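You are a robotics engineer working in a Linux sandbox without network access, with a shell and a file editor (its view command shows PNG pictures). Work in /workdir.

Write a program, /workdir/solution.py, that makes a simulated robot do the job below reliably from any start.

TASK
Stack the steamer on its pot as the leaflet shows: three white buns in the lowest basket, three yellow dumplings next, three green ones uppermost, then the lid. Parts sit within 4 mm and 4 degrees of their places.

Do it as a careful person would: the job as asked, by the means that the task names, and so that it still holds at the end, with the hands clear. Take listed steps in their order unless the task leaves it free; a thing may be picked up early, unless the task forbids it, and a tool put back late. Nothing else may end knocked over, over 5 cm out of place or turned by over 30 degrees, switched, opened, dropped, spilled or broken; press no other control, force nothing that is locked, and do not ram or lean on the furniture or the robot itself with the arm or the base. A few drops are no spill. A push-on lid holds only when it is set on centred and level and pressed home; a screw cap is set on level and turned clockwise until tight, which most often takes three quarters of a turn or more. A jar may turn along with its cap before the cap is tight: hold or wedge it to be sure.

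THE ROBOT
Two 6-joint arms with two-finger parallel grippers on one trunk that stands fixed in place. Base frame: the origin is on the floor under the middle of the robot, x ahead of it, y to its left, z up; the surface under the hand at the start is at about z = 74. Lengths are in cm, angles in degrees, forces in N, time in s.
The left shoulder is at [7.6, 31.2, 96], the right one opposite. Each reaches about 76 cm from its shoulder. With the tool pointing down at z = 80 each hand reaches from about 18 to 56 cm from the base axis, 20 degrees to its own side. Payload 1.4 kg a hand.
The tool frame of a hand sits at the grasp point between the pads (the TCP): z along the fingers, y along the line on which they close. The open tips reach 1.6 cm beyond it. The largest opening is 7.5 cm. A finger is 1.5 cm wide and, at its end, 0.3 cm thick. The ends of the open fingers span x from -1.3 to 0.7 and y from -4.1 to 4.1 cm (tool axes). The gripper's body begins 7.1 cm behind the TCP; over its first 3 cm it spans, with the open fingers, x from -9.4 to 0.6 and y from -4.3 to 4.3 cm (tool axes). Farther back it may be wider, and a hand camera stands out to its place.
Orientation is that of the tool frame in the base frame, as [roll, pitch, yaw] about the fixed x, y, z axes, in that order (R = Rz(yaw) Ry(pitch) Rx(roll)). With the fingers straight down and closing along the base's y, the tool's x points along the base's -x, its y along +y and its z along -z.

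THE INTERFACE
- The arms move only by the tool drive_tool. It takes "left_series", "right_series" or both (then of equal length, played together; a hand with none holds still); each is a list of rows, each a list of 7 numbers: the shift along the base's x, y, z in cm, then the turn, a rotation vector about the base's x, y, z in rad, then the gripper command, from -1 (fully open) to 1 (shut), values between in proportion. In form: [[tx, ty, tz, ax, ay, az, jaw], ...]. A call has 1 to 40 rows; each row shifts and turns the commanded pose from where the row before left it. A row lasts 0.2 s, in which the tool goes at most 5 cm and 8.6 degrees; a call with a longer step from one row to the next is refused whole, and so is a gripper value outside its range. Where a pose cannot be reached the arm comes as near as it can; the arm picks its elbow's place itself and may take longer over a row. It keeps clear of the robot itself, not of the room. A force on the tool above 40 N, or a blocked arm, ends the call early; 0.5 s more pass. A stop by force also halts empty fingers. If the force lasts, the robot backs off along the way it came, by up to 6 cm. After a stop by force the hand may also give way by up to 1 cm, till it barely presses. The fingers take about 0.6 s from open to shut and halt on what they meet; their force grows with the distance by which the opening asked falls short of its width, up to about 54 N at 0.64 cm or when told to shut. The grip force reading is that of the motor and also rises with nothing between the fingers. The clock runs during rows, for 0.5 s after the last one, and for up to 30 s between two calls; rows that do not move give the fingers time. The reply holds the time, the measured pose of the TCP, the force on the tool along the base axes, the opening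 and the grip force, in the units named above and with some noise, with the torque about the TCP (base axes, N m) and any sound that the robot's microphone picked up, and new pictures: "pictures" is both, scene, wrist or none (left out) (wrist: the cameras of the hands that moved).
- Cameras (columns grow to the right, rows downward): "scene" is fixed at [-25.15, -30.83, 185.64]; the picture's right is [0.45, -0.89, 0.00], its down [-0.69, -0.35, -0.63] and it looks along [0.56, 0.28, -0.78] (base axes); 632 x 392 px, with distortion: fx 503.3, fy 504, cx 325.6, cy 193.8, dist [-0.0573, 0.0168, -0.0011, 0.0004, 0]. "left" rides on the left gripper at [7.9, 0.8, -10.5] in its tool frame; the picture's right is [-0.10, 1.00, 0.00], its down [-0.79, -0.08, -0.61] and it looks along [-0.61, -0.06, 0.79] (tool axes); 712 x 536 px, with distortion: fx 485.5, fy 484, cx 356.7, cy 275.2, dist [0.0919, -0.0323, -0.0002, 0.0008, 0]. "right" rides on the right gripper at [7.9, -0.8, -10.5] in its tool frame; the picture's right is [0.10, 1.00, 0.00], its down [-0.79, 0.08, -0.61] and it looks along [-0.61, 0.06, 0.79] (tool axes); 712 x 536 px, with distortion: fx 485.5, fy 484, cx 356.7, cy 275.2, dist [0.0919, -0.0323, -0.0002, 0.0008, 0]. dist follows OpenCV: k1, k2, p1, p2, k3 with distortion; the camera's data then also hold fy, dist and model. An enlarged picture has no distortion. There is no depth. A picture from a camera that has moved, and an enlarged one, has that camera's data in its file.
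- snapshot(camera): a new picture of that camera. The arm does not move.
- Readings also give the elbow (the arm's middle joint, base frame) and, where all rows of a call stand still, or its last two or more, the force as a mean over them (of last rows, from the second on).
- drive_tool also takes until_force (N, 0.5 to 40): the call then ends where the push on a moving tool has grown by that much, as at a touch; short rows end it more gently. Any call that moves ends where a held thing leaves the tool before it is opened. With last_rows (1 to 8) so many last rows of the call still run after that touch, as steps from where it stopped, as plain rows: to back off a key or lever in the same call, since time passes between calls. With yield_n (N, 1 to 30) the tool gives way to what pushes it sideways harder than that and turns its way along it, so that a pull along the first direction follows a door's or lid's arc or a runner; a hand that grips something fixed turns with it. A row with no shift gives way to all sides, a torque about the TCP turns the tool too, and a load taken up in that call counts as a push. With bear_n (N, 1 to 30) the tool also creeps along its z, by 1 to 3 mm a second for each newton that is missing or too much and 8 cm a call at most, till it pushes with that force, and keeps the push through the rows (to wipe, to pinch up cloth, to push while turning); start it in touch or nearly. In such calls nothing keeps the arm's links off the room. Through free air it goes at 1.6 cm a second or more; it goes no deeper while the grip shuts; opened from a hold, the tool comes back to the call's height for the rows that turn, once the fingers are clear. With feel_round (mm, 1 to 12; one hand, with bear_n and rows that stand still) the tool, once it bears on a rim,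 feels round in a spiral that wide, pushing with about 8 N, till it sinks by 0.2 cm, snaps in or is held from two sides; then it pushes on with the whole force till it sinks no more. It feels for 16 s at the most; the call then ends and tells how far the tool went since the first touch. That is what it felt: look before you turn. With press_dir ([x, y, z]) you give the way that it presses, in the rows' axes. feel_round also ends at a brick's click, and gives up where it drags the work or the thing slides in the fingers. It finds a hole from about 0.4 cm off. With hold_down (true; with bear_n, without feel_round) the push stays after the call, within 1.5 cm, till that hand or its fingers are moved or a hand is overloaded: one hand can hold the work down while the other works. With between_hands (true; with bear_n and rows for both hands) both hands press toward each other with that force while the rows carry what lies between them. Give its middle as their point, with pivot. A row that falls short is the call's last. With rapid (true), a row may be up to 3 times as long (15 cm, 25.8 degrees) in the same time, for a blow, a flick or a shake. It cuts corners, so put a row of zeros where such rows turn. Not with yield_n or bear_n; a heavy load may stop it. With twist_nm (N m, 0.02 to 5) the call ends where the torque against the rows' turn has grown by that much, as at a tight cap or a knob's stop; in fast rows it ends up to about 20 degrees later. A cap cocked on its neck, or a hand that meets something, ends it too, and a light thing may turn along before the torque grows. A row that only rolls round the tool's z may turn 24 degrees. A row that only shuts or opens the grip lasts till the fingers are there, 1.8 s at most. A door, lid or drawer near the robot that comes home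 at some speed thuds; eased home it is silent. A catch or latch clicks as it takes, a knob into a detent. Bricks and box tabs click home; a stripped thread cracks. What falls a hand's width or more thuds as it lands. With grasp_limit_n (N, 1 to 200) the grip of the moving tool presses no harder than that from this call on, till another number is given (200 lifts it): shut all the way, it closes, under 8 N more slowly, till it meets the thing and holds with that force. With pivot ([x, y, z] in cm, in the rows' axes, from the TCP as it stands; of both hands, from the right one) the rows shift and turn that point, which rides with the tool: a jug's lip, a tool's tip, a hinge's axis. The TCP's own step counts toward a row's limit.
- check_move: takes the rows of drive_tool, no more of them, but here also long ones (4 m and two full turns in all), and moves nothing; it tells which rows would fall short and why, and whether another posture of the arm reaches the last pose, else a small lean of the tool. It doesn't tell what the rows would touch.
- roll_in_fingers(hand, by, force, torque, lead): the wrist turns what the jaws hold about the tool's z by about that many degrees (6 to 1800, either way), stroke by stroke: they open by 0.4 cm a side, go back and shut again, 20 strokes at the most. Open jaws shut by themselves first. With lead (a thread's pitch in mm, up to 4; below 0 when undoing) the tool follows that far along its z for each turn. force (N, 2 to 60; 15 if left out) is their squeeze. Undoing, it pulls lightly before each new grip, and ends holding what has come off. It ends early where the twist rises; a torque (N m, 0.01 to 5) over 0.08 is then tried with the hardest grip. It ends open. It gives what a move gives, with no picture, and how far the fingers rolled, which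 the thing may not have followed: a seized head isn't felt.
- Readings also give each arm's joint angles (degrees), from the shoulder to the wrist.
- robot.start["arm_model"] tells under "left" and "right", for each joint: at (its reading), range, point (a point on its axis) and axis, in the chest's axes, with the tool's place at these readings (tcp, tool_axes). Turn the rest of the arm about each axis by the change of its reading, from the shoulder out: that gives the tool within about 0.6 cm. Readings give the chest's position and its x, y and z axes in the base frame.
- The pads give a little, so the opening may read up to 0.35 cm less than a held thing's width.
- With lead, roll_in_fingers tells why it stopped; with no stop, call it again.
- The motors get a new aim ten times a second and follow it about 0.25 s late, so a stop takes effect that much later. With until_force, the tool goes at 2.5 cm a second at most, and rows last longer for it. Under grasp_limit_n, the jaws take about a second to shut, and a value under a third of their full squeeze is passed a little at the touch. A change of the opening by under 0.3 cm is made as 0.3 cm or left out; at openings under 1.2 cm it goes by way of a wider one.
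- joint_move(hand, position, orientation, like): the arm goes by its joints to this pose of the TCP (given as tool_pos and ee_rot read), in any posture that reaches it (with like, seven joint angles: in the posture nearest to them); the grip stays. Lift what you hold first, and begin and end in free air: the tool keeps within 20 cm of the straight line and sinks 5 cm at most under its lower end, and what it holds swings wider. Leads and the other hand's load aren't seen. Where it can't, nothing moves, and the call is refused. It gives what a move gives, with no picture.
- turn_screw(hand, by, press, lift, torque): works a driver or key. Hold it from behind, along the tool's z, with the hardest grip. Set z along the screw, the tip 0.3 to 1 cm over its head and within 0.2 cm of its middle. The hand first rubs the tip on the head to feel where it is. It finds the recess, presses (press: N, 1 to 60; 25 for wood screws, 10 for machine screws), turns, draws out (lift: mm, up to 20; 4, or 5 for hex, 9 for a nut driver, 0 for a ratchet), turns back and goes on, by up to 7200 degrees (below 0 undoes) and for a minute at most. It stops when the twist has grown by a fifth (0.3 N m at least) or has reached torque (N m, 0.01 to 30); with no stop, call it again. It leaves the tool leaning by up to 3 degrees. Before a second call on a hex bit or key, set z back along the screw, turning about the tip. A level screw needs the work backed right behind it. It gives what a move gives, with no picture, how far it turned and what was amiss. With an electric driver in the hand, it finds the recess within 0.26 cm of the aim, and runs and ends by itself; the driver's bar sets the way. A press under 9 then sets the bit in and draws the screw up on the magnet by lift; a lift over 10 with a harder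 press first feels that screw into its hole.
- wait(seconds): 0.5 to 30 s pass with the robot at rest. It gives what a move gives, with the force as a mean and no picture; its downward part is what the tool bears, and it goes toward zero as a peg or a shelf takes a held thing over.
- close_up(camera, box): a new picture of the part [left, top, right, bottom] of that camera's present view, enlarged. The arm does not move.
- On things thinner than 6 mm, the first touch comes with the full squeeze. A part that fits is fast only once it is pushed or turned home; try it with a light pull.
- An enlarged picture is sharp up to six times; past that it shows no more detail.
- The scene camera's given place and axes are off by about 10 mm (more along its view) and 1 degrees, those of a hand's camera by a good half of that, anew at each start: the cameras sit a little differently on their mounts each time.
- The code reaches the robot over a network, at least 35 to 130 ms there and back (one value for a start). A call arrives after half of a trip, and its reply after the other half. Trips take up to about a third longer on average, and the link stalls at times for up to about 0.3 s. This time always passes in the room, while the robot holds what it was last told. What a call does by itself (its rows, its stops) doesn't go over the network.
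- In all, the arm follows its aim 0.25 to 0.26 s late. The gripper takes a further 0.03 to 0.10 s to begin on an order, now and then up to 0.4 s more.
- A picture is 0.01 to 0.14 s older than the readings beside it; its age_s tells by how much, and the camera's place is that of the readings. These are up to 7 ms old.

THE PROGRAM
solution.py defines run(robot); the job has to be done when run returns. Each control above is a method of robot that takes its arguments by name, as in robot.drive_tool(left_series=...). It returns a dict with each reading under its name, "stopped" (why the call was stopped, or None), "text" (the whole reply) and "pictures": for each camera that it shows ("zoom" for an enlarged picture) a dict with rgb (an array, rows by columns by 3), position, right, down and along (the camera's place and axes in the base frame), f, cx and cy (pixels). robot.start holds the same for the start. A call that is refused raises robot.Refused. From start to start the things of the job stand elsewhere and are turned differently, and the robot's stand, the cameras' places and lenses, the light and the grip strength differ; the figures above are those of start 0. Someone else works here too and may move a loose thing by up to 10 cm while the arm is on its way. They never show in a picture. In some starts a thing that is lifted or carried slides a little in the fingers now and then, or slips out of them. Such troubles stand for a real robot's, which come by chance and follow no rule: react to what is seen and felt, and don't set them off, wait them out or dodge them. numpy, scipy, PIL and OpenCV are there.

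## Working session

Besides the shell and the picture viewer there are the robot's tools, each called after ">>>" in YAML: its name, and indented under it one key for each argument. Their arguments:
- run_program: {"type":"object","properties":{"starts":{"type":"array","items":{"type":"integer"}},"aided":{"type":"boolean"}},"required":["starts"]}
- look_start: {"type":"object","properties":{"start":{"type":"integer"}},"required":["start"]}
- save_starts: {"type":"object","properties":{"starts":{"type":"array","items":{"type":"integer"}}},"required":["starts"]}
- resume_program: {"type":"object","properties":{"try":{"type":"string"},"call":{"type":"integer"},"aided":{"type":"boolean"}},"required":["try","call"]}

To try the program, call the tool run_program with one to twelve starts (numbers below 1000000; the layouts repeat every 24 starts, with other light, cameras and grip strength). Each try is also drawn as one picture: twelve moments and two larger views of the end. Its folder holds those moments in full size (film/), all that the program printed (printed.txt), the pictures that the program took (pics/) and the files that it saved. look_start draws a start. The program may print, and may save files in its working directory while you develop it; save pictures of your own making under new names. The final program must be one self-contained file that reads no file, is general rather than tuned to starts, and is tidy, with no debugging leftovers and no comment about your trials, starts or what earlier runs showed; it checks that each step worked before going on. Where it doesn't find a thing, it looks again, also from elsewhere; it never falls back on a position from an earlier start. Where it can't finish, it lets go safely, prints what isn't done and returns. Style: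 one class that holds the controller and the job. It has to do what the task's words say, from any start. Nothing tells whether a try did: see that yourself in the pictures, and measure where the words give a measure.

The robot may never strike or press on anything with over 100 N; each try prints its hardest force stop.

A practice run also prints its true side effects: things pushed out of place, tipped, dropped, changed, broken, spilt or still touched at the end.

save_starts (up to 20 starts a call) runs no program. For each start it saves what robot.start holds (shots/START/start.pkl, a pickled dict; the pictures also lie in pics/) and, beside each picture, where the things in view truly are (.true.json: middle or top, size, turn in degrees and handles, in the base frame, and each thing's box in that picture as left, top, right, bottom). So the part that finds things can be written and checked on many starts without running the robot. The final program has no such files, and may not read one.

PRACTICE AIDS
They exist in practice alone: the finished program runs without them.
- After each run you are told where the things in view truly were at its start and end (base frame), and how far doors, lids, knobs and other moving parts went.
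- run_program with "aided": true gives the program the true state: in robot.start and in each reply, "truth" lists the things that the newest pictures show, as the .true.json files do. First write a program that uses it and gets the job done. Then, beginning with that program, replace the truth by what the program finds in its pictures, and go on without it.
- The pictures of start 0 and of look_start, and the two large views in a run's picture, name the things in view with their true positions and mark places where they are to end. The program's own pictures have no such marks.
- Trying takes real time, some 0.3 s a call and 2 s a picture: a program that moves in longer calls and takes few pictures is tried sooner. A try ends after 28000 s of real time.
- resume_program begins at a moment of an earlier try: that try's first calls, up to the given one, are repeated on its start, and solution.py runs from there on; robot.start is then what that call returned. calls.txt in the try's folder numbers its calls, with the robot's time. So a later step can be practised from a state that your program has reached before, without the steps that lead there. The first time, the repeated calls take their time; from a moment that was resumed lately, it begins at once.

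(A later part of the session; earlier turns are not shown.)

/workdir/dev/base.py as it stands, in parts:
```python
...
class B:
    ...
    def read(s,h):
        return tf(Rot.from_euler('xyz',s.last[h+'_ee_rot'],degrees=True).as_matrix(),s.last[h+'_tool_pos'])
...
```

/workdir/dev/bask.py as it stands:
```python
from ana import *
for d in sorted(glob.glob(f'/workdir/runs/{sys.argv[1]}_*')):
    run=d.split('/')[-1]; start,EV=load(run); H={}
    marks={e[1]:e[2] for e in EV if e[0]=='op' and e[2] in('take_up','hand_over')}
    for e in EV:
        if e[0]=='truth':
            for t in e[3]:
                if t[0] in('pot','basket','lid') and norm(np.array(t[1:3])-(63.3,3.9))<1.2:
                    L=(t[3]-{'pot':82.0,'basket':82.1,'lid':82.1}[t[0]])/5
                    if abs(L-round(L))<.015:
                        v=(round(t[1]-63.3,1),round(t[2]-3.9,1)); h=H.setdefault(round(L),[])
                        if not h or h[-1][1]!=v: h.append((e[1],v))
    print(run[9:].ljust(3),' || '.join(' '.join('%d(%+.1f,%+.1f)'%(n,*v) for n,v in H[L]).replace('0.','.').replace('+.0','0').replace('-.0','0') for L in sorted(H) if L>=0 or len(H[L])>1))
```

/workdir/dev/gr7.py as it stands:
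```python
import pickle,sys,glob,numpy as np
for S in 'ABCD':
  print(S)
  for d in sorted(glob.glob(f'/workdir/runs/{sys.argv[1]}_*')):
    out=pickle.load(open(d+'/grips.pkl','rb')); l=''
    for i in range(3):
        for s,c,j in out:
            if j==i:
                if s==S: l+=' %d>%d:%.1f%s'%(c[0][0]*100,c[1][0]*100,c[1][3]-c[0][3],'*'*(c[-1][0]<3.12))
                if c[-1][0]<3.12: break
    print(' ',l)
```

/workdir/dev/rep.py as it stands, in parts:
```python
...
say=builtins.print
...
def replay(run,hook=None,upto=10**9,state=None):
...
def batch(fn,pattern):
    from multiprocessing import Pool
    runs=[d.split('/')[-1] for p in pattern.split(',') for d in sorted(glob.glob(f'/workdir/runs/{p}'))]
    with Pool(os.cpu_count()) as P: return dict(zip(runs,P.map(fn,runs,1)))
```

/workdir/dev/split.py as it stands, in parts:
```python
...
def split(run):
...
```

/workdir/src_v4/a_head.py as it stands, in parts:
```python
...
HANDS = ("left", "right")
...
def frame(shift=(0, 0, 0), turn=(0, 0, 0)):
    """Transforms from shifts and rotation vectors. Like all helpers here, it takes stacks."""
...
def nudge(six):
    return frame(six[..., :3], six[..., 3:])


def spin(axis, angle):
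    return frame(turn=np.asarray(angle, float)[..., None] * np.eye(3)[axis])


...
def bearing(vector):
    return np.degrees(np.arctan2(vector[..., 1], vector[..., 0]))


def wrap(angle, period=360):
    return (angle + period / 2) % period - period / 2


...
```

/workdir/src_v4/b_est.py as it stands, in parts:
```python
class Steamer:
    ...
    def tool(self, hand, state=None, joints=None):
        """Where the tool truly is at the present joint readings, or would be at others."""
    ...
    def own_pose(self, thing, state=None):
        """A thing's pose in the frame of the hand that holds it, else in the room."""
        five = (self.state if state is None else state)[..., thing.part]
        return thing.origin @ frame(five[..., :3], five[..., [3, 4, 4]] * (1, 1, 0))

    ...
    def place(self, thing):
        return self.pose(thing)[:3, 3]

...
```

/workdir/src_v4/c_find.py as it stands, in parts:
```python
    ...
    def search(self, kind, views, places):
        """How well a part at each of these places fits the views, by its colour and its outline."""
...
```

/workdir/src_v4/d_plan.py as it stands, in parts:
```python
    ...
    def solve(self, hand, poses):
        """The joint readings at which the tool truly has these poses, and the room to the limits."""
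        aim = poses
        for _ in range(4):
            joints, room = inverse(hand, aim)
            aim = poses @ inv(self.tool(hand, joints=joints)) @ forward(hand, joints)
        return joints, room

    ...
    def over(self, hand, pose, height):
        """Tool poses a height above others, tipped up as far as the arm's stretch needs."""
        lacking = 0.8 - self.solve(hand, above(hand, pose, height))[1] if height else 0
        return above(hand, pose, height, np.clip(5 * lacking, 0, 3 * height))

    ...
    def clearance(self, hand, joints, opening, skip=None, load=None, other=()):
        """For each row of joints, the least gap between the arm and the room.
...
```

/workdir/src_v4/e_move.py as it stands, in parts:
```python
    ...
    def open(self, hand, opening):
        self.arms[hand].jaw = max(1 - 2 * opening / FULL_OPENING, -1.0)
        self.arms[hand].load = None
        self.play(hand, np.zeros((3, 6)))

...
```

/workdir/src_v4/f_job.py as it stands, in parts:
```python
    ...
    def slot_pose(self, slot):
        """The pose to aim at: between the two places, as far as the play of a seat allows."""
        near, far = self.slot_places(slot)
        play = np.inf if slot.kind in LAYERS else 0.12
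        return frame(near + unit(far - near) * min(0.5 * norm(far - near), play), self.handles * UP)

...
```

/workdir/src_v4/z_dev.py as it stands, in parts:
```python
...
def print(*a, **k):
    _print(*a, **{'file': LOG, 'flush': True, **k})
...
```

```bash
cd /workdir/dev; python gr7.py 030 | cut -c1-330; cat > pin.py <<'E'
import glob,re,sys,numpy as np
exec(open('/workdir/src/a_head.py').read())
rows=[]
for f in sorted(glob.glob('/workdir/runs/02[2-9]_*/dev.log')+glob.glob('/workdir/runs/03*/dev.log')):
    L=open(f).read().split('\n')
    for i,l in enumerate(L):
        if l.startswith('closed basket'):
            j=i
            while j<len(L) and not L[j].startswith('   release'): j+=1
            ss=[k for k in range(i,j) if L[k].startswith('   setting merit') and 'held' in L[k] and 'False' not in L[k]]
            if len(ss)<2 or 'sl*' not in '\n'.join(L[ss[0]:ss[1]]) or 'sl*' in '\n'.join(L[i:ss[0]]): continue
            v=[]
            for k in ss[:2]:
                a,b=re.findall(r'\[(.*?)\]',L[k]); a=np.array(a.split(),float); b=np.array(b.split(),float)
                v.append((-a[5], bearing(inv(nudge(b))[:3,3])))
            rows.append((wrap(v[1][0]-v[0][0],180), wrap(v[1][1]-v[0][1])))
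            print(f.split('/')[-2], np.round(rows[-1],1))
r=np.array(rows); print(len(r), r[:,0].std(), (r[:,0]-r[:,1]).std(), np.polyfit(r[:,1],r[:,0],1))
E
python pin.py | tail -50
```

```text
A
   451>345:3.9 438>337:3.8 444>341:3.9 440>339:3.9 438>343:3.8 438>343:3.8 453>332:3.6 438>332:3.9 440>345:3.8 449>345:3.8 426>352:3.7 449>345:3.8 462>365:3.8 440>348:3.8 462>330:3.8 455>352:3.9 442>348:3.9 440>297:3.8* 453>350:3.9 444>341:3.9 449>343:3.8 463>323:4.0 451>348:3.8 438>328:3.9 440>345:3.8 436>323:3.9 455>352:3.8
   440>338:3.7 455>350:3.8 455>350:3.7 447>345:3.8 434>333:3.8 438>342:3.8 455>335:3.7 445>340:3.8 445>350:3.7 442>340:3.8 442>340:4.0 434>325:4.1 465>325:3.9 430>327:3.7 458>362:4.0 455>350:3.7 445>342:4.0 475>350:3.8 430>330:3.8 438>280:4.3*
   440>339:3.7 444>342:3.8 430>365:3.6 463>335:3.8 440>337:3.8 468>337:4.0 454>350:3.8 447>351:3.6 433>340:3.7 470>332:4.0 428>354:3.6 447>344:3.8 448>344:3.8 470>328:4.0 465>329:4.0 442>333:3.8 447>353:3.7 440>311:3.8*
   470>339:4.1 442>342:4.0 451>347:3.8 440>339:3.8 445>350:3.7 440>344:3.8 434>342:3.6 465>342:3.9 437>342:3.6 445>333:3.9 448>344:3.8 442>330:3.7 462>367:3.9 451>347:3.7 473>339:4.0 448>344:3.7 428>353:3.7 448>344:4.0 445>342:3.7 468>361:3.9
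B
   616>354:5.8 605>334:5.6 631>348:5.9 618>337:5.8 605>350:5.6 614>332:5.8 642>341:5.9 603>348:5.6 605>330:5.7 627>345:5.9 596>343:5.6 603>348:5.6 625>332:5.8 636>352:5.8 616>326:5.8 601>356:5.7 623>354:5.8 638>352:5.9 629>343:5.8 642>326:6.1 605>350:5.7 625>341:5.9 638>352:5.8 627>352:5.9 636>352:5.8 634>350:5.8 601>348:5.6
   628>345:5.8 640>355:5.7 610>355:5.6 625>342:5.8 612>335:5.5 605>350:5.6 605>350:5.6 640>355:5.8 610>365:5.6 628>345:5.8 620>325:5.8 640>323:5.9 605>323:5.8 635>350:5.8 608>327:5.6 603>325:5.6 630>345:5.8 622>340:5.8 610>325:5.7 640>365:6.0
   629>344:5.8 610>339:5.9 616>336:5.8 615>336:5.8 608>354:5.6 608>353:5.5 601>346:5.6 612>340:5.7 620>339:5.8 620>329:5.8 612>365:5.8 615>326:5.8 603>350:5.5 605>350:5.6 617>328:5.7 638>356:5.7 613>368:5.6 603>349:5.6
   608>353:5.5 602>347:5.6 638>353:5.8 627>344:5.7 610>339:5.6 605>336:5.5 622>347:5.8 622>347:5.8 622>350:5.7 599>344:5.5 633>367:5.9 636>350:5.7 610>356:5.5 636>353:5.8 616>344:5.5 610>302:5.7* 636>350:6.2 622>339:5.8 605>350:5.5 633>347:5.8 641>339:6.0
C
   625>341:5.8 605>330:5.8 616>337:5.8 616>337:5.8 629>345:5.8 614>341:5.8 612>332:5.6 598>343:5.7 631>332:6.1 625>341:5.8 614>334:5.8 627>345:5.8 614>341:5.8 603>348:5.6 605>352:5.6 627>352:5.8 634>350:5.8 634>350:5.9 596>341:5.7 625>341:6.2 596>343:5.6 638>341:6.0 620>348:5.8 614>334:5.8 603>328:5.7 612>332:5.9 609>332:5.9
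   635>330:6.0 635>327:5.8 635>330:6.0 622>340:5.7 615>335:5.8 640>333:5.7 620>340:5.8 635>352:6.2 635>335:6.0 605>327:5.5 605>330:5.8 633>348:5.8 622>340:5.9 610>338:5.8 617>335:5.8 625>342:5.8 635>330:5.7 625>342:5.8 620>338:5.7 635>320:5.8 615>335:5.8
   636>329:6.0 619>337:5.8 627>330:5.9 626>344:5.8 624>342:5.8 633>349:5.8 606>351:5.5 601>347:5.6 619>346:5.6 619>337:5.8 616>336:5.8 626>326:5.7 610>335:5.8 620>339:5.8 608>283:6.1* 634>350:5.8 615>337:5.8 629>346:5.8 619>339:5.8
   605>328:5.8 638>330:5.7 602>328:5.8 613>342:5.5 638>336:5.7 616>342:5.6 638>339:5.9 627>344:5.9 619>347:5.6 636>322:5.7 627>344:5.8 610>339:5.6 605>322:5.5 633>347:5.7 633>319:5.8 630>347:5.8 619>339:5.7 619>336:5.8 619>339:5.8 619>336:5.7 619>339:5.8
D
   513>348:5.0 539>334:5.2 517>352:5.0 526>376:5.1 526>376:5.2 550>374:5.4 541>348:5.2 515>350:5.0 513>348:5.0 541>339:5.2 535>376:5.2 526>370:5.2 509>383:5.0 517>341:5.1 532>374:5.2 541>356:5.0 509>383:5.0 508>381:5.0 532>374:5.2 521>365:5.1 532>339:5.0 539>345:5.2 517>352:5.0 524>367:5.2 508>378:5.0 513>337:5.1 521>356:5.1
   520>355:5.0 508>365:5.0 540>338:5.2 550>355:5.2 525>377:5.2 522>375:5.0 520>355:4.9 522>375:5.2 515>367:5.2 547>352:5.2 530>373:5.1 538>335:5.2 540>345:5.2 528>370:5.2 545>367:5.4 533>385:5.2 520>290:5.5* 533>345:5.1 538>335:5.2 520>350:5.0 525>367:5.2
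   539>335:5.2 518>371:5.1 511>374:5.0 514>349:4.9 542>337:5.2 509>354:5.0 512>356:5.0 517>351:5.0 517>358:5.1 528>370:5.2 517>370:4.9 536>377:5.2 524>358:5.0 539>379:5.2 519>356:4.9 517>343:4.9 526>377:5.2 539>379:5.1
   538>353:5.1 540>361:5.1 538>378:5.1 540>356:5.0 515>370:4.9 532>336:5.1 529>347:5.0 543>367:5.3 515>367:4.9 532>375:5.2 524>358:4.9 518>370:5.1 532>372:5.2 518>370:5.0 518>353:4.9 515>350:4.9 518>347:5.0 526>370:5.1 538>344:5.1 546>347:5.2 529>291:5.8*
029_start1 [-2.9 -2.9]
029_start1 [-2.1 -2.4]
029_start1 [6.2 4.7]
029_start14 [ 1.1 -0.2]
029_start14 [5.  3.7]
029_start14 [-1.9 -1.7]
029_start2 [-2.9 -2.7]
029_start2 [6.1 6.5]
029_start2 [-1.4  1.4]
029_start20 [1.8 2.3]
029_start20 [3.4 3.8]
029_start21 [ 0.3 -0.1]
029_start21 [0.  3.5]
029_start21 [0.  0.5]
029_start22 [-0.3 -3.6]
029_start22 [1.3 0.4]
029_start22 [2.7 3.7]
029_start23 [2.  2.3]
029_start23 [1.3 1.5]
029_start23 [1.7 1.1]
029_start3 [-0.7  0.7]
029_start3 [-0.8 -1.3]
029_start3 [-1.4 -0.1]
029_start4 [-1.1 -0.2]
029_start4 [4.  3.2]
029_start4 [3.2 4.3]
029_start5 [6.9 3.2]
029_start5 [3.3 2.2]
029_start5 [-1.2 -1.4]
029_start5 [-1.9 -1.8]
029_start7 [-1.8 -2. ]
029_start7 [-1.3  0.1]
029_start7 [0.2 0.2]
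029_start9 [-1.   8.3]
029_start9 [5.5 5.2]
029_start9 [-2.9 -2.4]
029_start9 [ 0.  -1.3]
37 2.7240465860142242 2.0147435919564156 [0.71405438 0.08318548]
```

```bash
cd /workdir/dev; python bask.py 029 | cut -c1-220 | tail -40; python ana.py 029 | cut -c1-220; grep -n "plan basket\|setting merit\|cannot\|closed basket" ../runs/029_start21/dev.log | tail -32 | cut -c1-200
```

```text
1   74(+.1,0) || 292(+.1,0) || 464(+.1,-.1) 541(0,0) 574(-.1,0) 612(0,0) || 611(+.1,0)
14  78(0,+.1) 158(-.2,+.2) || 290(-.1,+.1) 327(0,+.1) 328(-.1,+.1) 364(0,+.1) 520(-.1,+.1) || 444(0,+.1) 520(0,+.2) 521(-.4,+.2) 585(-.3,+.2) || 431(0,+.5) 645(-.2,+.1) || 632(+.5,+.1) 633(+.4,+.3)
2   74(0,0) 184(-.1,0) || 229(0,0) 419(+.1,0) 420(0,0) 533(+.1,0) || 377(+.1,+.1) || 535(+.1,0)
20  75(+.1,0) || 235(0,+.1) || 383(-.1,+.1) || 529(-.1,0)
21  77(0,+.1) || 237(0,0) 318(0,+.1) || 464(+.1,+.1) 547(-.1,+.1) || 625(-.1,0)
22  74(0,0) || 231(+.1,+.1) || 451(+.1,+.1) || 623(+.1,0)
23  82(+.1,0) || 251(0,0) || 404(0,0) 407(+.1,0) || 575(+.2,+.1)
3   77(0,0) 187(0,+.1) || 238(-.1,0) || 388(0,0) || 550(-.2,-.1) 552(-.2,0)
4   71(0,+.1) || 243(-.2,+.1) 246(-.1,+.1) || 388(-.1,0) || 562(-.1,0)
5   1(0,0) 104(+.5,0) || 73(0,0) 123(+.4,0) || 293(+.3,-.1) 526(+.5,-.2) || 462(+.3,+.1) 503(+.4,-.1) 526(+.6,-.3) 539(+.4,-.1) 542(+.4,-.2) 661(+.4,-.1) || 705(+.3,-.1)
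7   78(-.2,-.1) 121(-.1,0) || 297(0,0) || 441(-.1,+.1)
9   132(-.3,+.1) 144(-.1,+.1) || 358(-.1,+.1) || 504(0,+.2) 545(0,0) || 698(-.1,0)
1    B0.10 b(-0.08,-0.02)  b(+0.26,+0.07)  b(-0.07,-0.06)  B0.10 s(+0.12,-0.02)  s(-0.04,+0.07)  s(+0.03,+0.04)  B0.00 g(-0.08,-0.02)  g(-0.04,-0.03)  g(-0.07,+0.14) 
14   B0.28 b(-0.18,+0.08)  b(-0.14,+0.27)  b(-0.07,+0.14)  B0.14 s(-0.08,+0.08)  s(-0.24,+0.07)  s(-0.07,+0.04)  B0.36 g(-0.08,+0.18)  g(-0.14,+0.17)  g(-0.17,+0.04) 
2    B0.10 b(+0.12,+0.08)  b(-0.04,+0.07)  b(-0.07,+0.04)  B0.10 s(-0.18,-0.12)  s(-0.14,+0.27)! s(+0.03,+0.04)  B0.14 g(+0.22,+0.08)  g(+0.16,+0.17)  g(-0.17,+0.04) 
20   B0.10 b(-0.08,+0.08)  b(+0.16,+0.17)  b(+0.03,+0.04)  B0.10 s(+0.02,+0.08)  s(+0.06,+0.17)  s(-0.07,+0.04)  B0.14 g(-0.08,+0.08)  g(-0.04,+0.07)  g(+0.03,+0.04) 
21   B0.10 b(+0.02,+0.18)  b(-0.14,+0.07)  b(-0.17,+0.04)  B0.10 s(-0.08,-0.12)  s(-0.24,+0.07)  s(+0.03,-0.06)  B0.14 g(-0.08,+0.18)  g(-0.14,-0.03)  g(+0.03,+0.14) 
22   B0.00 b(+0.12,+0.18)  b(-0.14,-0.03)  b(-0.17,+0.04)  B0.14 s(+0.12,-0.12)  s(-0.14,+0.07)  s(+0.03,+0.24)  B0.14 g(+0.22,+0.18)  g(+0.06,+0.07)  g(+0.13,-0.06) 
23   B0.10 b(+0.12,-0.02)  b(+0.06,-0.03)  b(+0.03,+0.04)  B0.00 s(+0.12,-0.12)  s(+0.06,-0.13)  s(+0.03,-0.06)  B0.10 g(+0.02,+0.18)  g(-0.14,-0.03)  g(-0.07,+0.04) 
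3    B0.10 b(+0.02,+0.08)  b(+0.06,-0.13)  b(-0.07,+0.24)  B0.10 s(-0.08,-0.12)  s(+0.06,-0.03)  s(-0.07,+0.04)  B0.00 g(+0.02,+0.08)  g(-0.04,+0.17)  g(-0.17,-0.06) 
4    B0.10 b(+0.12,-0.02)  b(-0.04,-0.03)  b(-0.07,+0.04)  B0.14 s(-0.18,-0.02)  s(-0.04,+0.07)  s(-0.07,+0.04)  B0.10 g(-0.08,-0.02)  g(+0.06,+0.07)  g(+0.13,-0.06) 
5    B0.40 b(+0.32,-0.12)  b(+0.26,+0.07)  b(+0.23,+0.04)  B0.54 s(+0.52,-0.12)! s(+0.46,-0.33)! s(+0.33,-0.06)  B0.41 g(+0.22,-0.02)  g(+0.36,-0.13)! g(+0.23,-0.16) 
7    B0.10 b(+0.12,-0.12)  b(-0.14,+0.07)  b(-0.07,+0.04)  B0.00 s(-0.08,+0.08)  s(-0.04,+0.07)  s(+0.03,+0.04)  B0.14 - - -
9    B0.14 b(+0.12,-0.02)  b(+0.06,-0.13)  b(-0.17,+0.04)  B0.14 s(-0.08,-0.02)  s(-0.14,-0.03)  s(+0.03,+0.14)  B0.00 g(+0.02,-0.02)  g(+0.06,+0.17)  g(+0.03,+0.04) 
134:   setting merit 1.70 [  0.     0.     0.     0.     0.   -47.29] held [   4.26   -7.67    2.84   44.25 -115.58  -26.52]
157:   setting merit 1.35 [  0.   0.   0.   0.   0. -78.] held [   2.07    0.01    2.08    6.83 -125.1    -3.08]
161:   setting merit 1.39 [  0.   0.   0.   0.   0. -81.] held [   2.13    0.03    2.04    6.76 -125.58   -3.25]
177:   setting merit 0.64 [  0.     0.     0.15   5.93  -1.1  -20.98] held [   1.65    0.04    2.04   -6.62 -126.83    3.67]
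181:   setting merit 0.66 [  0.   0.   0.   0.   0. -12.] held [   1.63    0.05    2.06   -6.74 -128.24    3.5 ]
185:   setting merit 0.67 [  0.   0.   0.   0.   0. -12.] held [   1.61    0.06    2.1    -6.75 -128.48    3.49]
201:   setting merit 0.50 [ 0.    0.    0.15  0.49  6.18 50.95] held [   1.39    0.14    2.37 -125.75  -95.33   42.55]
205:   setting merit 0.67 [ 0.    0.    0.15  0.49  6.18 50.95] held [   1.33    0.08    2.39 -125.95  -95.33   41.87]
219:plan basket [ 48.4 -12.2  74. ] right 1.94 4.0 tilt 48.0 incline 0.0 lean 0.0 heads 102.0 62.0
228:closed basket 0.61 [0.17 0.08 0.   0.67 0.32 0.42]
229:   setting merit 1.44 [  0.     0.     0.     0.     0.   -85.18] held [  3.69  -7.54   3.34 110.53 -90.06 -48.22]
233:   setting merit -inf False held [  3.5   -7.65   3.5  110.56 -91.38 -49.93]
234:the basket cannot be set down as it is held
238:plan basket [ 48.4 -12.3  74. ] right 1.94 4.0 tilt 48.0 incline 0.0 lean 0.0 heads 102.0 60.0
247:closed basket 0.54 [ 0.09 -0.03 -0.05  0.85  0.79  0.49]
248:   setting merit 1.41 [  0.     0.     0.     0.     0.   -86.45] held [  3.81  -7.5    3.38 110.65 -89.96 -47.56]
252:   setting merit -inf False held [  3.71  -7.53   3.59 110.74 -91.02 -48.79]
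253:the basket cannot be set down as it is held
257:plan basket [ 48.6 -12.4  74. ] right 1.93 4.0 tilt 48.0 incline 0.0 lean 0.0 heads 102.0 58.0
266:closed basket 0.54 [0.37 0.1  0.34 0.24 0.06 0.22]
267:   setting merit 1.49 [  0.     0.     0.     0.     0.   -89.11] held [  3.49  -7.55   3.03 110.39 -89.73 -48.86]
271:   setting merit 1.45 [  0.     0.     0.     0.     0.   -89.15] held [  3.36  -7.59   3.   110.39 -90.53 -49.9 ]
274:   setting merit 1.41 [  0.     0.     0.     0.     0.   -89.18] held [  3.33  -7.62   2.96 110.74 -90.79 -49.48]
297:   setting merit 0.93 [ 0.  0.  0.  0.  0. -3.] held [  1.29  -0.03   1.65 -94.38 -94.59  47.63]
301:   setting merit 1.01 [0. 0. 0. 0. 0. 0.] held [  1.33  -0.03   1.64 -94.57 -94.32  47.01]
318:   setting merit 0.50 [ 0.  0.  0.  0.  0. -3.] held [   1.38   -0.05    1.6     6.35 -121.67   -5.42]
322:   setting merit 0.56 [ 0.  0.  0.  0.  0. -6.] held [   1.43   -0.03    1.65    6.41 -121.85   -5.3 ]
338:   setting merit 0.09 [   0.     0.     0.8   -0.    -0.  -114. ] held [   1.2     0.3     1.85   63.99 -125.1    -3.37]
342:   setting merit 0.23 [   0.     0.     0.8   -0.    -0.  -114. ] held [   1.17    0.28    1.9    64.11 -125.59   -3.64]
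366:   setting merit 1.53 [   0.    0.    0.   -0.   -0. -129.] held [  4.53   0.01   3.58 117.48 -67.33 -67.29]
370:   setting merit 1.70 [   0.    0.    0.   -0.   -0. -129.] held [  4.52   0.04   3.62 117.33 -67.33 -67.56]
373:   setting merit 1.70 [   0.    0.    0.   -0.   -0. -129.] held [  4.47   0.04   3.61 117.51 -67.33 -67.25]
```

```bash
cd /workdir/runs; for f in 029_*/dev.log; do echo $f; grep -A22 "^plan green" $f | grep "plan green\|release" | cut -c1-150; done | awk '{printf "%s\n",$0}' | sed 's/plan green \[[^]]*\]//' | paste -sd' ' | sed 's/029_/\n029_/g' | sed 's/  */ /g' | cut -c1-520
```

```text
029_start1/dev.log left 1.47 6.3 tilt 54.0 incline 0.0 lean 0.0 heads 24.0 -28.0 release 505 [0.54 0.65 0.77] 5.28 right 0.65 6.3 tilt 54.0 incline 0.0 lean 0.0 heads 90.0 38.0 right 0.65 6.3 tilt 54.0 incline 0.0 lean 0.0 heads -36.0 38.0 release 540 [0.01 0.05 0.13] 4.53 left -0.8 5.4 tilt 39.0 incline -10.0 lean 0.0 heads -102.0 -28.0 release 574 [0.1 0.07 0.12] 5.35 
029_start14/dev.log left 1.47 6.3 tilt 54.0 incline 0.0 lean 0.0 heads 30.0 -21.0 release 484 [0.49 0.52 0.52] 5.35 right 0.77 6.3 tilt 57.0 incline 0.0 lean 0.0 heads 24.0 45.0 right 0.77 6.3 tilt 57.0 incline 0.0 lean 0.0 heads 6.0 45.0 release 520 [-0.03 0.03 0.04] 4.85 left -0.49 6.3 tilt 39.0 incline -15.0 lean 0.0 heads 30.0 -39.0 release 564 [0.23 0.36 0.43] 4.5 right 0.42 5.4 tilt 57.0 incline 7.0 lean 0.0 heads 42.0 33.0 release 604 [0.29 0.43 0.51] 4.47 
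029_start2/dev.log left 1.48 6.3 tilt 54.0 incline 0.0 lean 0.0 heads 24.0 -22.0 release 420 [0.41 0.54 0.63] 4.87 left 0.04 5.4 tilt 54.0 incline 6.0 lean 0.0 heads 30.0 20.0 left 0.05 6.3 tilt 54.0 incline 6.0 lean 0.0 heads 18.0 20.0 release 452 [0.25 0.36 0.45] 4.54 left -0.38 6.3 tilt 39.0 incline -15.0 lean 0.0 heads 24.0 -40.0 release 490 [0.06 0.16 0.25] 4.52 
029_start20/dev.log left 1.47 6.3 tilt 51.0 incline 0.0 lean 0.0 heads 24.0 -26.0 release 427 [0.81 0.82 0.82] 5.35 left 0.03 5.4 tilt 54.0 incline 6.0 lean 0.0 heads 30.0 22.0 left 0.03 6.3 tilt 54.0 incline 6.0 lean 0.0 heads 18.0 22.0 release 456 [0.22 0.29 0.44] 4.48 left -0.31 5.4 tilt 36.0 incline -9.0 lean 0.0 heads -102.0 -20.0 release 487 [0.19 0.27 0.35] 4.48 
029_start21/dev.log left 1.48 6.3 tilt 54.0 incline 0.0 lean 0.0 heads -90.0 -39.0 release 512 [0.52 0.53 0.53] 5.27 left -0.05 5.4 tilt 54.0 incline 6.0 lean 0.0 heads -30.0 21.0 right 0.08 6.3 tilt 57.0 incline 0.0 lean 0.0 heads 6.0 45.0 release 546 [-0.07 0.05 0.15] 4.56 left -0.42 6.3 tilt 39.0 incline -15.0 lean 0.0 heads 30.0 -39.0 release 587 [0.5 0.6 0.69] 5.27 
029_start22/dev.log left 0.97 6.3 tilt 54.0 incline 0.0 lean 0.0 heads 24.0 -16.0 release 503 [0.52 0.66 0.72] 5.35 left -0.54 5.4 tilt 54.0 incline 6.0 lean 0.0 heads -90.0 14.0 right -0.24 6.3 tilt 57.0 incline -7.0 lean 0.0 heads -36.0 50.0 release 546 [0.34 0.42 0.57] 4.51 left -0.71 6.3 tilt 39.0 incline -10.0 lean 0.0 heads 36.0 -22.0 release 581 [-0.02 0. 0.13] 4.48 
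029_start23/dev.log left 1.46 6.3 tilt 54.0 incline 0.0 lean 0.0 heads 24.0 -28.0 release 446 [0.61 0.62 0.62] 5.3 right 1.14 6.3 tilt 54.0 incline 0.0 lean 0.0 heads 90.0 44.0 release 490 [0.44 0.57 0.7 ] 4.94 left -0.79 5.4 tilt 39.0 incline -10.0 lean 0.0 heads 48.0 -28.0 release 525 [0.16 0.2 0.24] 4.47 
029_start3/dev.log left 1.35 6.3 tilt 54.0 incline 0.0 lean 0.0 heads -90.0 -28.0 release 432 [0.66 0.66 0.67] 5.27 left -0.61 5.4 tilt 54.0 incline 6.0 lean 0.0 heads 36.0 14.0 left -0.32 6.3 tilt 57.0 incline 13.0 lean 0.0 heads 30.0 14.0 release 468 [0.25 0.39 0.5 ] 4.5 left -0.65 6.3 tilt 42.0 incline -16.0 lean 0.0 heads 30.0 -46.0 release 503 [0.32 0.4 0.5 ] 4.46 
029_start4/dev.log left 1.47 6.3 tilt 54.0 incline 0.0 lean 0.0 heads 24.0 -15.0 release 447 [0.58 0.58 0.58] 5.34 left -0.19 5.4 tilt 54.0 incline 6.0 lean 0.0 heads 30.0 21.0 left -0.04 6.3 tilt 54.0 incline 13.0 lean 0.0 heads 48.0 15.0 release 478 [0.3 0.4 0.56] 4.51 left -0.38 6.3 tilt 39.0 incline -15.0 lean 0.0 heads 30.0 -39.0 release 516 [0.5 0.57 0.66] 5.34 
029_start5/dev.log left 1.48 6.3 tilt 54.0 incline 0.0 lean 0.0 heads -24.0 -27.0 release 585 [0.47 0.48 0.48] 5.35 left -0.53 5.4 tilt 57.0 incline 7.0 lean 0.0 heads 30.0 21.0 left -0.28 6.3 tilt 45.0 incline 17.0 lean 0.0 heads 60.0 -9.0 release 622 [0.21 0.36 0.44] 4.52 left -0.36 6.3 tilt 39.0 incline -10.0 lean 0.0 heads 36.0 -27.0 release 660 [-0.06 0.02 0.09] 4.52 
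029_start7/dev.log left 1.48 6.3 tilt 54.0 incline 0.0 lean 0.0 heads 30.0 -44.0 release 480 [0.78 0.78 0.78] 5.25 left 1.48 6.3 tilt 54.0 incline 0.0 lean 0.0 heads 30.0 -44.0 release 511 [0.6 0.6 0.6] 5.35 left 1.48 6.3 tilt 54.0 incline 0.0 lean 0.0 heads -1.0 -44.0 release 542 [0.66 0.66 0.66] 5.31 left 1.48 6.3 tilt 54.0 incline 0.0 lean 0.0 heads 2.0 -44.0 release 573 [0.82 0.82 0.82] 5.31 left 1.48 6.3 tilt 54.0 incline 0.0 lean 0.0 heads -2.0 -44.0 release 604 [0.64 0.64 0.64] 5.25 left 1.48 6.3 tilt 54.0 i
029_start9/dev.log left 1.47 6.3 tilt 54.0 incline 0.0 lean 0.0 heads -90.0 -27.0 release 591 [0.47 0.47 0.48] 5.33 left -0.08 5.4 tilt 54.0 incline 6.0 lean 0.0 heads -12.0 21.0 left -0.08 6.3 tilt 54.0 incline 6.0 lean 0.0 heads 24.0 21.0 release 620 [0.12 0.26 0.3 ] 4.51 left -0.41 5.4 tilt 36.0 incline -9.0 lean 0.0 heads -96.0 -21.0 release 654 [0.36 0.43 0.53] 4.45
```

```bash
cd /workdir/dev; cat rep.py; cat t16.py; sed -n 219,236p ../runs/029_start21/dev.log | cut -c1-240
```

```text
"""Offline replay of a try's events with the present estimator."""
import os; os.environ['OMP_NUM_THREADS']=os.environ['OPENBLAS_NUM_THREADS']='1'
import sys, pickle, glob, time, builtins
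SRC=os.environ.get('SRC','/workdir/src')
src=''.join(open(f).read() for f in sorted(glob.glob(SRC+'/[a-y]_*.py')))
for pair in filter(None,os.environ.get('SUB','').split('@@')):
    a,b=pair.split('=>'); assert a in src,a; src=src.replace(a,b)
exec(src); cv2.setNumThreads(1)
np.set_printoptions(precision=2,suppress=True,linewidth=200)
z=open('/workdir/src/z_dev.py').read(); exec(z[z.index('def overlay'):z.index('EV = []')])
say=builtins.print
def print(*a,**k): pass
POT=np.array([63.3,3.9,74])
class Done(Exception): pass
def save(S,f):
    T=S.T; S.T=None; pickle.dump(S.__dict__,open(f,'wb')); S.T=T
def replay(run,hook=None,upto=10**9,state=None):
    d=f'/workdir/runs/{run}/'; start,EV=pickle.load(open(d+'events.pkl','rb'))
    files=[f for f in sorted(glob.glob(d+'pics/*.png'),key=lambda f:int(os.path.basename(f).split('_')[0])) if '/000_' not in f]
    S=Steamer(Record(start=start)); S.steps=S.lay_out(); V={}; places={}; S.T={e[1]:e[3] for e in EV if e[0]=='truth'}; S.run_name=run
    def un(x):
        if isinstance(x,list): return [un(y) for y in x]
        if isinstance(x,dict): return {k:un(y) for k,y in x.items()}
        if isinstance(x,tuple) and len(x)==2 and isinstance(x[0],str):
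            if x[0]=='view': return V[x[1]]
            if x[0]=='slot': return S.slots[x[1]]
            if x[0]=='record': return Record(**x[1])
            if x[0]=='thing':
                k,p,h=places[x[1]]; return min(S.of_kind(k),key=lambda t:norm(S.place(t)-p)+50*(t.hand!=h))
        return x
    first=0
    if state:
        T=S.T; S.__dict__.update(pickle.load(open(state,'rb'))); S.T=T; first=S.at; places=S.known; files=files[sum(e[0]=='view' for e in EV[:first]):]
    for S.at,e in list(enumerate(EV))[first:]:
        if e[1]>upto: break
        S.n=e[1]; S.known=places
        if e[0]=='view':
            p=dict(e[3]); p['rgb']=cv2.imread(files.pop(0))[...,::-1].copy(); v=V[e[1]]=S.develop(e[2],p); v.rgb=p['rgb']; v.n=e[1]
            for k in sorted(V)[:-14]: del V[k]
        elif e[0]=='op':
            a=un(e[3])
            if e[2]=='study': a[0].log=[]
            if hook: hook(S,'before',e[2],a)
            getattr(S,e[2])(*a)
            if e[2] in('hand_over','lose'):
                for arm in S.arms.values():
                    if arm.load is a[0]: arm.load=None
            if e[4]: places=e[4]
            if hook: hook(S,'after',e[2],a)
    return S
def err(S,t,n=None):
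    """estimate minus truth of a thing's middle, with the pot as the gauge"""
    mid=apply(S.pose(t),[(0,0,SHAPES[t.kind].height/2)])[0]-S.place(S.base.thing)+POT
    for m in range(n or S.n,(n or S.n)-3,-1):
        c=[np.array(x[1:4]) for x in S.T.get(m,[]) if x[0]==t.kind and norm(np.array(x[1:4])-mid)<3]
        if c: return mid-min(c,key=lambda x:norm(x-mid))
    return np.full(3,np.nan)
def batch(fn,pattern):
    from multiprocessing import Pool
    runs=[d.split('/')[-1] for p in pattern.split(',') for d in sorted(glob.glob(f'/workdir/runs/{p}'))]
    with Pool(os.cpu_count()) as P: return dict(zip(runs,P.map(fn,runs,1)))
import sys; args=sys.argv[1:]; sys.argv=sys.argv[:1]
exec(open('t8.py').read()); say=print
def print(*a,**k): pass
for pot in eval(args[1]):
    S=world(int(args[0]),pot); line=''
    for slots in S.lay_out():
        for slot in slots:
            try: thing,plan=S.choose(slot)
            except Setback: line+=' %s:NONE'%slot.kind[:2]; thing=[t for t in S.of_kind(slot.kind) if not S.is_placed(t)][0]
            else:
                line+=' %s:%s%.1f'%(slot.kind[:2],plan.hand[0],plan.merit)
                try: S.viewpoint(OTHER[plan.hand],S.place(slot.below.thing)+7*UP,22 if slot.kind in LAYERS else 50,[S.solve(plan.hand,S.over(plan.hand,plan.end,h))[0] for h in(0,slot.lift+.5)])
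                except Setback: line+='!v'
            S.reset(thing,S.slot_pose(slot),STANDING); slot.thing=thing; thing.slats=0
    say(pot,line,flush=True)
plan basket [ 48.4 -12.2  74. ] right 1.94 4.0 tilt 48.0 incline 0.0 lean 0.0 heads 102.0 62.0
   viewpoint l merit -3.7 heading -37 slant 50.0 span 38 roll -120.0
   route l -9 0 0 ends [ 3.9 10.6] least 3.9
   route r 0 0 0 ends [10.4  1.9] least 1.9
   look 374 r t695 4 | ba 0.92/2 e[ 0.11 -0.09 -0.  ] tl0/0 | sl -0.3 sh0.76 n1702 est 0.2
   settle 375 True 1 [ 0.34  0.    0.33  0.79 -0.59 -0.17] -> [ 0.14 -0.16  0.15 -0.28 -0.29  0.07]
   look 378 r t700 2 | ba 0.96/14 e[ 0.11 -0.09 -0.  ] tl0/0
   settleH 379 True 1 [ 0.52  0.03  0.   -0.59 -0.45  0.15] -> [ 0.14  0.08  0.   -0.32  0.57  0.17]
   settle 381 True 2 [-0.23  0.01 -0.8  -0.55  1.82  0.17] -> [ 0.    0.01 -0.01  0.38  0.86  0.29]
closed basket 0.61 [0.17 0.08 0.   0.67 0.32 0.42]
   setting merit 1.44 [  0.     0.     0.     0.     0.   -85.18] held [  3.69  -7.54   3.34 110.53 -90.06 -48.22]
   route r 2 0 0 ends [2.4 3.1] least 2.4
   look 388 r t720 1 | ba* 1.00/1 e[-0.07 -0.38  0.32] tl7/8
   look 390 l t721 5 | ba 0.83/2 e[ 0.01 -0.03 -0.01] tl0/0 | sh 0.76/0 e[ 0.07 -0.   -0.03] tl0/0 | sh 0.67/11 e[-0.07 -0.01 -0.05] tl0/0 | ba* 0.95/26 e[ 0.06  0.02 -0.05] tl8/8 | ba* 0.97/1 e[ 0.06  0.02 -0.05] tl8/8 | sl* 0.0 sh0.87 n39
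   setting merit -inf False held [  3.5   -7.65   3.5  110.56 -91.38 -49.93]
the basket cannot be set down as it is held
   route r 2 0 0 ends [3.  2.4] least 2.4
   settle 396 True 3 [ 0.23  0.06 -0.68 -0.04  0.07  0.19] -> [0.04 0.02 0.02 1.16 0.23 0.41]
```

```bash
cd /workdir/dev; cat > q1.py <<'E'
exec(open('rep.py').read())
S=replay('029_start21',upto=390)
t=[t for t in S.things if t.hand][0]; S.arms[t.hand].load=t
slot=[s for s in S.slots if s.kind=='basket' and not s.thing][0]
turns=np.arange(-60,61,6.0)-t.slats
poses=S.slot_pose(slot)@spin(2,turns)@inv(S.own_pose(t))
for k,p in enumerate(poses):
    o=[]
    for sh in (0,.3,1):
        j,r=S.solve(t.hand,S.over(t.hand,p[None],sh*slot.lift)); o+=[r[0],S.clearance(t.hand,j,1.55)[0]]
    j,r=S.solve(t.hand,p)
    say(turns[k]+t.slats,np.array(o),j,'head %.0f tilt %.0f incl %.0f'%(bearing(p[:3,2]),np.degrees(np.arccos(-p[2,2])),np.degrees(np.arcsin(p[2,1]))))
E
time python q1.py
```

```text
-60.0 [-8.09  0.94 -6.67  2.28 -3.56  2.49] [40.18 71.68 13.76 54.2  26.2  34.54] head 1 tilt 47 incl 2
-54.0 [-6.69  0.92 -5.27  2.33 -2.18  2.52] [39.86 71.42 13.76 52.13 22.02 29.26] head 7 tilt 47 incl 2
-48.0 [-5.38  1.25 -3.97  2.39 -0.9   2.56] [39.43 71.15 13.76 50.53 17.59 24.21] head 13 tilt 47 incl 2
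-42.0 [-4.19  1.61 -2.78  2.45  0.24  4.87] [38.86 70.87 13.76 49.36 12.94 19.33] head 19 tilt 47 incl 2
-36.0 [-3.11  1.95 -1.71  2.51  1.28  5.94] [38.17 70.58 13.76 48.62  8.1  14.57] head 25 tilt 47 incl 2
-30.0 [-2.17  2.28 -0.77  2.58  2.19  6.64] [37.36 70.3  13.76 48.29  3.11  9.86] head 31 tilt 47 incl 2
-24.0 [-1.38  2.52 -0.02  3.96  2.8   6.78] [36.43 70.01 13.76 48.38 -2.    5.14] head 37 tilt 47 incl 2
-18.0 [-0.75  2.59  0.6   3.97  2.28  6.74] [35.39 69.73 13.76 48.89 -7.19  0.34] head 43 tilt 47 incl 2
-12.0 [-0.32  2.77  1.04  3.97  1.92  6.7 ] [ 34.27  63.36  26.26  43.45 -12.4   -4.6 ] head 49 tilt 47 incl 2
-6.0 [-0.06  2.76  1.3   3.97  1.7   6.67] [ 33.07  60.96  30.71  42.6  -17.58  -9.77] head 55 tilt 47 incl 2
0.0 [-0.    2.76  1.36  3.97  1.66  6.65] [ 31.82  60.34  31.55  44.12 -22.68 -15.25] head 61 tilt 47 incl 2
6.0 [-0.16  2.76  1.2   3.96  1.82  6.64] [ 30.54  61.35  29.14  47.88 -27.61 -21.13] head 67 tilt 47 incl 2
12.0 [-0.54  2.76  0.8   3.95  2.17  6.63] [ 29.25  65.53  20.33  55.54 -32.29 -27.5 ] head 73 tilt 47 incl 2
18.0 [-1.17  2.54  0.16  3.94  2.8   6.6 ] [ 27.98  68.68  13.76  62.76 -36.63 -34.47] head 79 tilt 47 incl 2
24.0 [-2.06  2.2  -0.71  3.05  2.28  6.57] [ 26.75  68.7   13.76  67.36 -40.5  -42.12] head 85 tilt 47 incl 2
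30.0 [-3.21  1.96 -1.87  3.05  1.12  6.53] [ 25.59  68.82  13.76  72.71 -43.8  -50.47] head 91 tilt 47 incl 2
36.0 [-4.59  2.51 -3.28  3.02 -0.3   4.93] [ 24.52  69.05  13.76  78.74 -46.4  -59.52] head 97 tilt 47 incl 2
42.0 [-6.17  2.66 -4.9   2.96 -1.95  3.57] [ 23.54  69.42  13.76  85.28 -48.2  -69.12] head 103 tilt 47 incl 2
48.0 [-7.89  2.55 -6.66  2.87 -3.8   3.54] [ 22.67  69.92  13.76  92.09 -49.13 -79.04] head 109 tilt 47 incl 2
54.0 [-9.68  2.41 -8.49  2.75 -5.73  3.47] [ 21.93  70.53  13.76  98.85 -49.19 -88.97] head 115 tilt 47 incl 2
60.0 [-11.48   2.25 -10.34   2.61  -7.67   3.37] [ 21.31  71.22  13.76 105.26 -48.4  -98.58] head 121 tilt 47 incl 2
real	0m30.895s
user	0m30.092s
sys	0m0.648s
```

```bash
cd /workdir/dev; cat > q2.py <<'E'
exec(open('rep.py').read())
def one(run):
    out=[]
    def hook(S,when,name,a):
        if when=='after' and name=='hand_over' and a[2] and a[0].kind=='green':
            t=a[0]; hand=min(HANDS,key=lambda h:norm(S.tool(h)[:3,3]-S.place(t)))
            T=S.tool(hand); l='%s %d %s slot%d tilt %.0f incl %.0f head %.0f'%(run,S.n,hand[0],S.slots.index(a[2])-9,np.degrees(np.arccos(-T[2,2])),np.degrees(np.arcsin(T[2,1])),bearing(T[:3,2]))
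            for b in (0,.75,1.5):
                back=T@frame((0,0,-b)); poses=np.array([T,S.over(hand,T@frame((0,0,-b/2)),.6),S.over(hand,back,1.2),S.over(hand,back,2.5),S.over(hand,back,4),S.over(hand,back,5.8)])
                j=S.solve(hand,poses)[0]; l+=' | %s'%S.clearance(hand,j,4.5,t)
            out.append(l)
    replay(run,hook); return out
for r,o in batch(one,'029_start1,029_start14,029_start21,029_start22,029_start5,029_start2').items(): say('\n'.join(o))
E
time python q2.py
```

```text
029_start1 504 l slot0 tilt 55 incl -1 head -17 | [0.77 0.96 0.96 0.96 1.44 2.6 ] | [0.77 1.17 1.38 1.44 1.94 3.17] | [0.77 1.32 1.76 1.95 2.43 3.71]
029_start1 539 r slot1 tilt 57 incl -0 head 41 | [0.13 0.52 0.92 0.93 1.36 1.47] | [0.13 0.61 1.07 1.34 1.77 2.2 ] | [0.13 0.66 1.23 1.76 2.18 2.93]
029_start1 573 l slot2 tilt 39 incl -9 head -24 | [0.12 0.46 0.81 1.46 2.18 3.45] | [0.12 0.54 0.88 1.49 2.33 3.83] | [0.12 0.6  0.91 1.58 2.61 4.26]
029_start14 483 l slot0 tilt 54 incl -1 head -19 | [0.52 0.99 0.99 0.99 1.07 1.67] | [0.52 1.21 1.41 1.41 1.76 2.42] | [0.52 1.3  1.8  1.87 2.36 3.17]
029_start14 519 r slot1 tilt 60 incl -0 head 48 | [0.04 0.47 0.9  1.25 1.49 1.57] | [0.04 0.56 1.03 1.69 2.11 2.3 ] | [0.04 0.59 1.16 2.11 2.52 3.03]
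029_start14 563 l slot2 tilt 40 incl -14 head -37 | [0.43 0.75 1.04 1.47 2.12 3.55] | [0.43 0.79 1.07 1.56 2.44 4.02] | [0.43 0.84 1.1  1.68 2.83 4.5 ]
029_start14 603 r slot1 tilt 57 incl 6 head 32 | [0.51 0.92 0.97 0.99 1.36 2.54] | [0.51 0.98 1.36 1.49 1.85 3.21] | [0.51 1.05 1.58 1.86 2.31 3.71]
029_start21 511 l slot0 tilt 54 incl 1 head -44 | [0.53 1.13 1.51 1.74 2.05 2.31] | [0.53 1.35 2.17 2.25 2.69 3.04] | [0.53 1.57 2.6  2.78 3.35 3.78]
029_start21 545 r slot1 tilt 60 incl 1 head 46 | [0.15 0.51 0.93 1.27 1.66 1.98] | [0.15 0.56 1.07 1.7  2.09 2.67] | [0.15 0.64 1.18 2.13 2.51 3.38]
029_start21 586 l slot2 tilt 39 incl -14 head -38 | [0.69 1.02 1.26 1.69 2.41 3.9 ] | [0.69 1.06 1.28 1.79 2.77 4.38] | [0.69 1.07 1.32 1.97 3.18 4.87]
029_start22 502 l slot0 tilt 58 incl -7 head -6 | [0.72 0.74 0.73 0.71 0.67 1.01] | [0.72 1.05 1.26 1.32 1.3  1.74] | [0.72 1.26 1.64 1.8  1.96 2.47]
029_start22 545 r slot1 tilt 60 incl -1 head 54 | [0.57 0.98 1.3  1.31 1.84 2.1 ] | [0.57 1.07 1.6  1.85 2.37 2.8 ] | [0.57 1.14 1.75 2.39 2.88 3.52]
029_start22 580 l slot2 tilt 41 incl -9 head -22 | [0.13 0.43 0.78 1.46 2.19 3.43] | [0.13 0.5  0.87 1.5  2.33 3.81] | [0.13 0.52 0.89 1.57 2.59 4.22]
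029_start5 584 l slot0 tilt 55 incl 1 head -23 | [0.48 1.09 1.44 1.43 1.8  2.28] | [0.48 1.22 1.7  1.87 2.36 3.01] | [0.48 1.29 1.84 2.3  2.79 3.74]
029_start5 621 l slot1 tilt 45 incl 17 head -6 | [0.44 0.73 0.88 0.91 1.66 3.34] | [0.44 0.8  0.92 1.09 2.16 3.87] | [0.44 0.86 0.96 1.41 2.66 4.38]
029_start5 659 l slot2 tilt 39 incl -11 head -22 | [0.09 0.42 0.81 1.46 2.25 3.71] | [0.09 0.46 0.87 1.52 2.51 4.09] | [0.09 0.49 0.89 1.62 2.86 4.21]
029_start2 419 l slot0 tilt 54 incl -1 head -14 | [0.63 0.92 0.92 0.92 1.38 2.43] | [0.63 1.12 1.32 1.33 1.84 2.99] | [0.63 1.21 1.69 1.8  2.3  3.54]
029_start2 451 l slot1 tilt 53 incl 12 head 15 | [0.45 0.78 1.03 1.09 1.41 2.89] | [0.45 0.85 1.26 1.31 1.88 3.39] | [0.45 0.94 1.44 1.51 2.32 3.87]
029_start2 489 l slot2 tilt 40 incl -18 head -46 | [0.25 0.67 1.06 1.43 2.15 3.68] | [0.25 0.73 1.08 1.53 2.54 4.17] | [0.25 0.8  1.12 1.74 2.97 4.61]
real	1m46.585s
user	3m21.361s
sys	0m3.810s
```

```bash
cd /workdir/runs; python - <<'E'
import glob,re
for f in sorted(glob.glob('029_*/dev.log')):
    L=open(f).read().split('\n'); kind=None
    for i,l in enumerate(L):
        if l.startswith('closed'): kind=l.split()[1]
        if l.startswith('   release') and kind in('green','bun','shumai'):
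            g=float(re.search(r'\[(.*?)\]',l).group(1).split()[-1])
            if g<0.3:
                st=[x for x in L[:i] if x.startswith('   setting')][-1]
                se=[x for x in L[:i] if x.startswith('   settle')][-2:]
                print(f.split('/')[0][4:],kind,l.split()[1],g,re.sub(' +',' ',st.split('held')[0][10:]),'|',' | '.join(re.sub(' +',' ',x.split('->')[1]) for x in se))
E
```

```text
start1 bun 194 -0.1  merit -0.12 [ 0. 0. 0.4 -0. -0. -105. ]  |  [-0.03 -0.01 0. 0.14 0.36 0.05] |  [ 0.04 -0.03 0.25 0. 0.06 0.06]
start1 bun 233 0.24  merit 0.31 [ 0. 0. 0.4 -0. -0. -108. ]  |  [ 0.01 -0.01 0. 0.05 0.5 0.03] |  [ 0.02 -0. 0.19 -0.04 0.28 0.04]
start1 green 540 0.13  merit 0.56 [ 0. 0. 0. -0. -0. -93.]  |  [-0.05 -0.06 -0. -1.55 2.19 0.16] |  [-0.07 -0.07 0.02 -1.64 2.19 0.23]
start1 green 574 0.12  merit -0.22 [ 0. 0. 0.8 0. 0. 33. ]  |  [-0.04 -0.01 0. -0.02 -0.04 -0.17] |  [ 0.1 -0.08 0.26 -0.27 -0.48 -0.18]
start14 bun 158 0.1  merit 0.55 [ 0. 0. 0. -0. -0. -105.]  |  [-0.01 0.01 0. -1.26 2.11 0.2 ] |  [-0.02 -0. 0.18 -1.17 2.07 0.14]
start14 green 520 0.04  merit 0.59 [ 0. 0. 0. 0. 0. -3.]  |  [-0.03 -0.04 0. -1.99 2.45 0.03] |  [-0.04 -0.05 -0.05 -2.03 2.52 0.02]
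start2 green 490 0.25  merit 0.16 [ 0. 0. 0.8 -0. -0. -111. ]  |  [ 0.02 0.06 -0. 0.66 0.52 -0.34] |  [ 0.16 -0.03 0.07 1.77 -0.74 0.19]
start21 bun 157 0.23  merit 0.25 [ 0. 0. 0.15 3.14 -5.12 3. ]  |  [ 0.04 -0.07 0. -0.7 0.46 0.19] |  [ 0.03 -0.08 0.1 -0.73 0.51 0.19]
start21 bun 193 0.29  merit 0.34 [ 0. 0. 0.4 0. 0. -54. ]  |  [ 0.04 -0.04 0. 0.85 1.54 -0.17] |  [ 0.1 -0.05 0.05 0.85 1.53 -0.16]
start21 green 546 0.15  merit 0.56 [ 0. 0. 0. 0. 0. -6.]  |  [-0.02 0.07 -0. -1.02 1.74 0.4 ] |  [-0.02 0.09 0.07 -0.98 1.68 0.41]
start22 bun 188 0.22  merit 0.40 [ 0. 0. 0.4 -0. -0. -129. ]  |  [ 0.05 0.01 0. 1. 1.59 -0.18] |  [ 0.12 -0.02 0.22 0.89 1.37 -0.19]
start22 green 581 0.13  merit -0.28 [ 0. 0. 0.4 -0. -0. -105. ]  |  [-0.07 -0.01 0. 1.19 1.11 -0.3 ] |  [-0.06 0.02 -0.16 0.52 1.53 -0.59]
start23 bun 205 0.29  merit 0.34 [ 0. 0. 0.4 -0. -0. -114. ]  |  [ 0.02 -0. 0. 0.23 0.75 -0.24] |  [ 0.03 0.02 -0.03 0.27 0.75 -0.2 ]
start23 green 525 0.24  merit -0.12 [ 0. 0. 0.8 -0. -0. -117. ]  |  [ 0.08 -0.07 -0. 0.22 0.25 -0.23] |  [ 0.12 -0.04 0.1 0.24 0.04 -0.08]
start3 bun 187 0.02  merit 0.06 [ 0. 0. 0. -0. -0. -120.]  |  [-0.07 -0.08 -0. 0.7 1.86 0.08] |  [-0.03 -0.11 0.03 0.66 1.75 0.06]
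start5 green 660 0.09  merit -0.58 [ 0. 0. 0.8 -0. -0. -102. ]  |  [-0. -0.07 0. 1.12 2.32 -0.02] |  [-0.01 -0.03 -0.1 1.2 2.42 0.13]
start7 bun 250 0.26  merit 0.34 [ 0. 0. 0.15 -3.66 4.77 14.99]  |  [-0.01 0.01 -0. 0.23 0.34 -0.16] |  [-0.01 0.03 0.11 0.3 0.28 -0.12]
```

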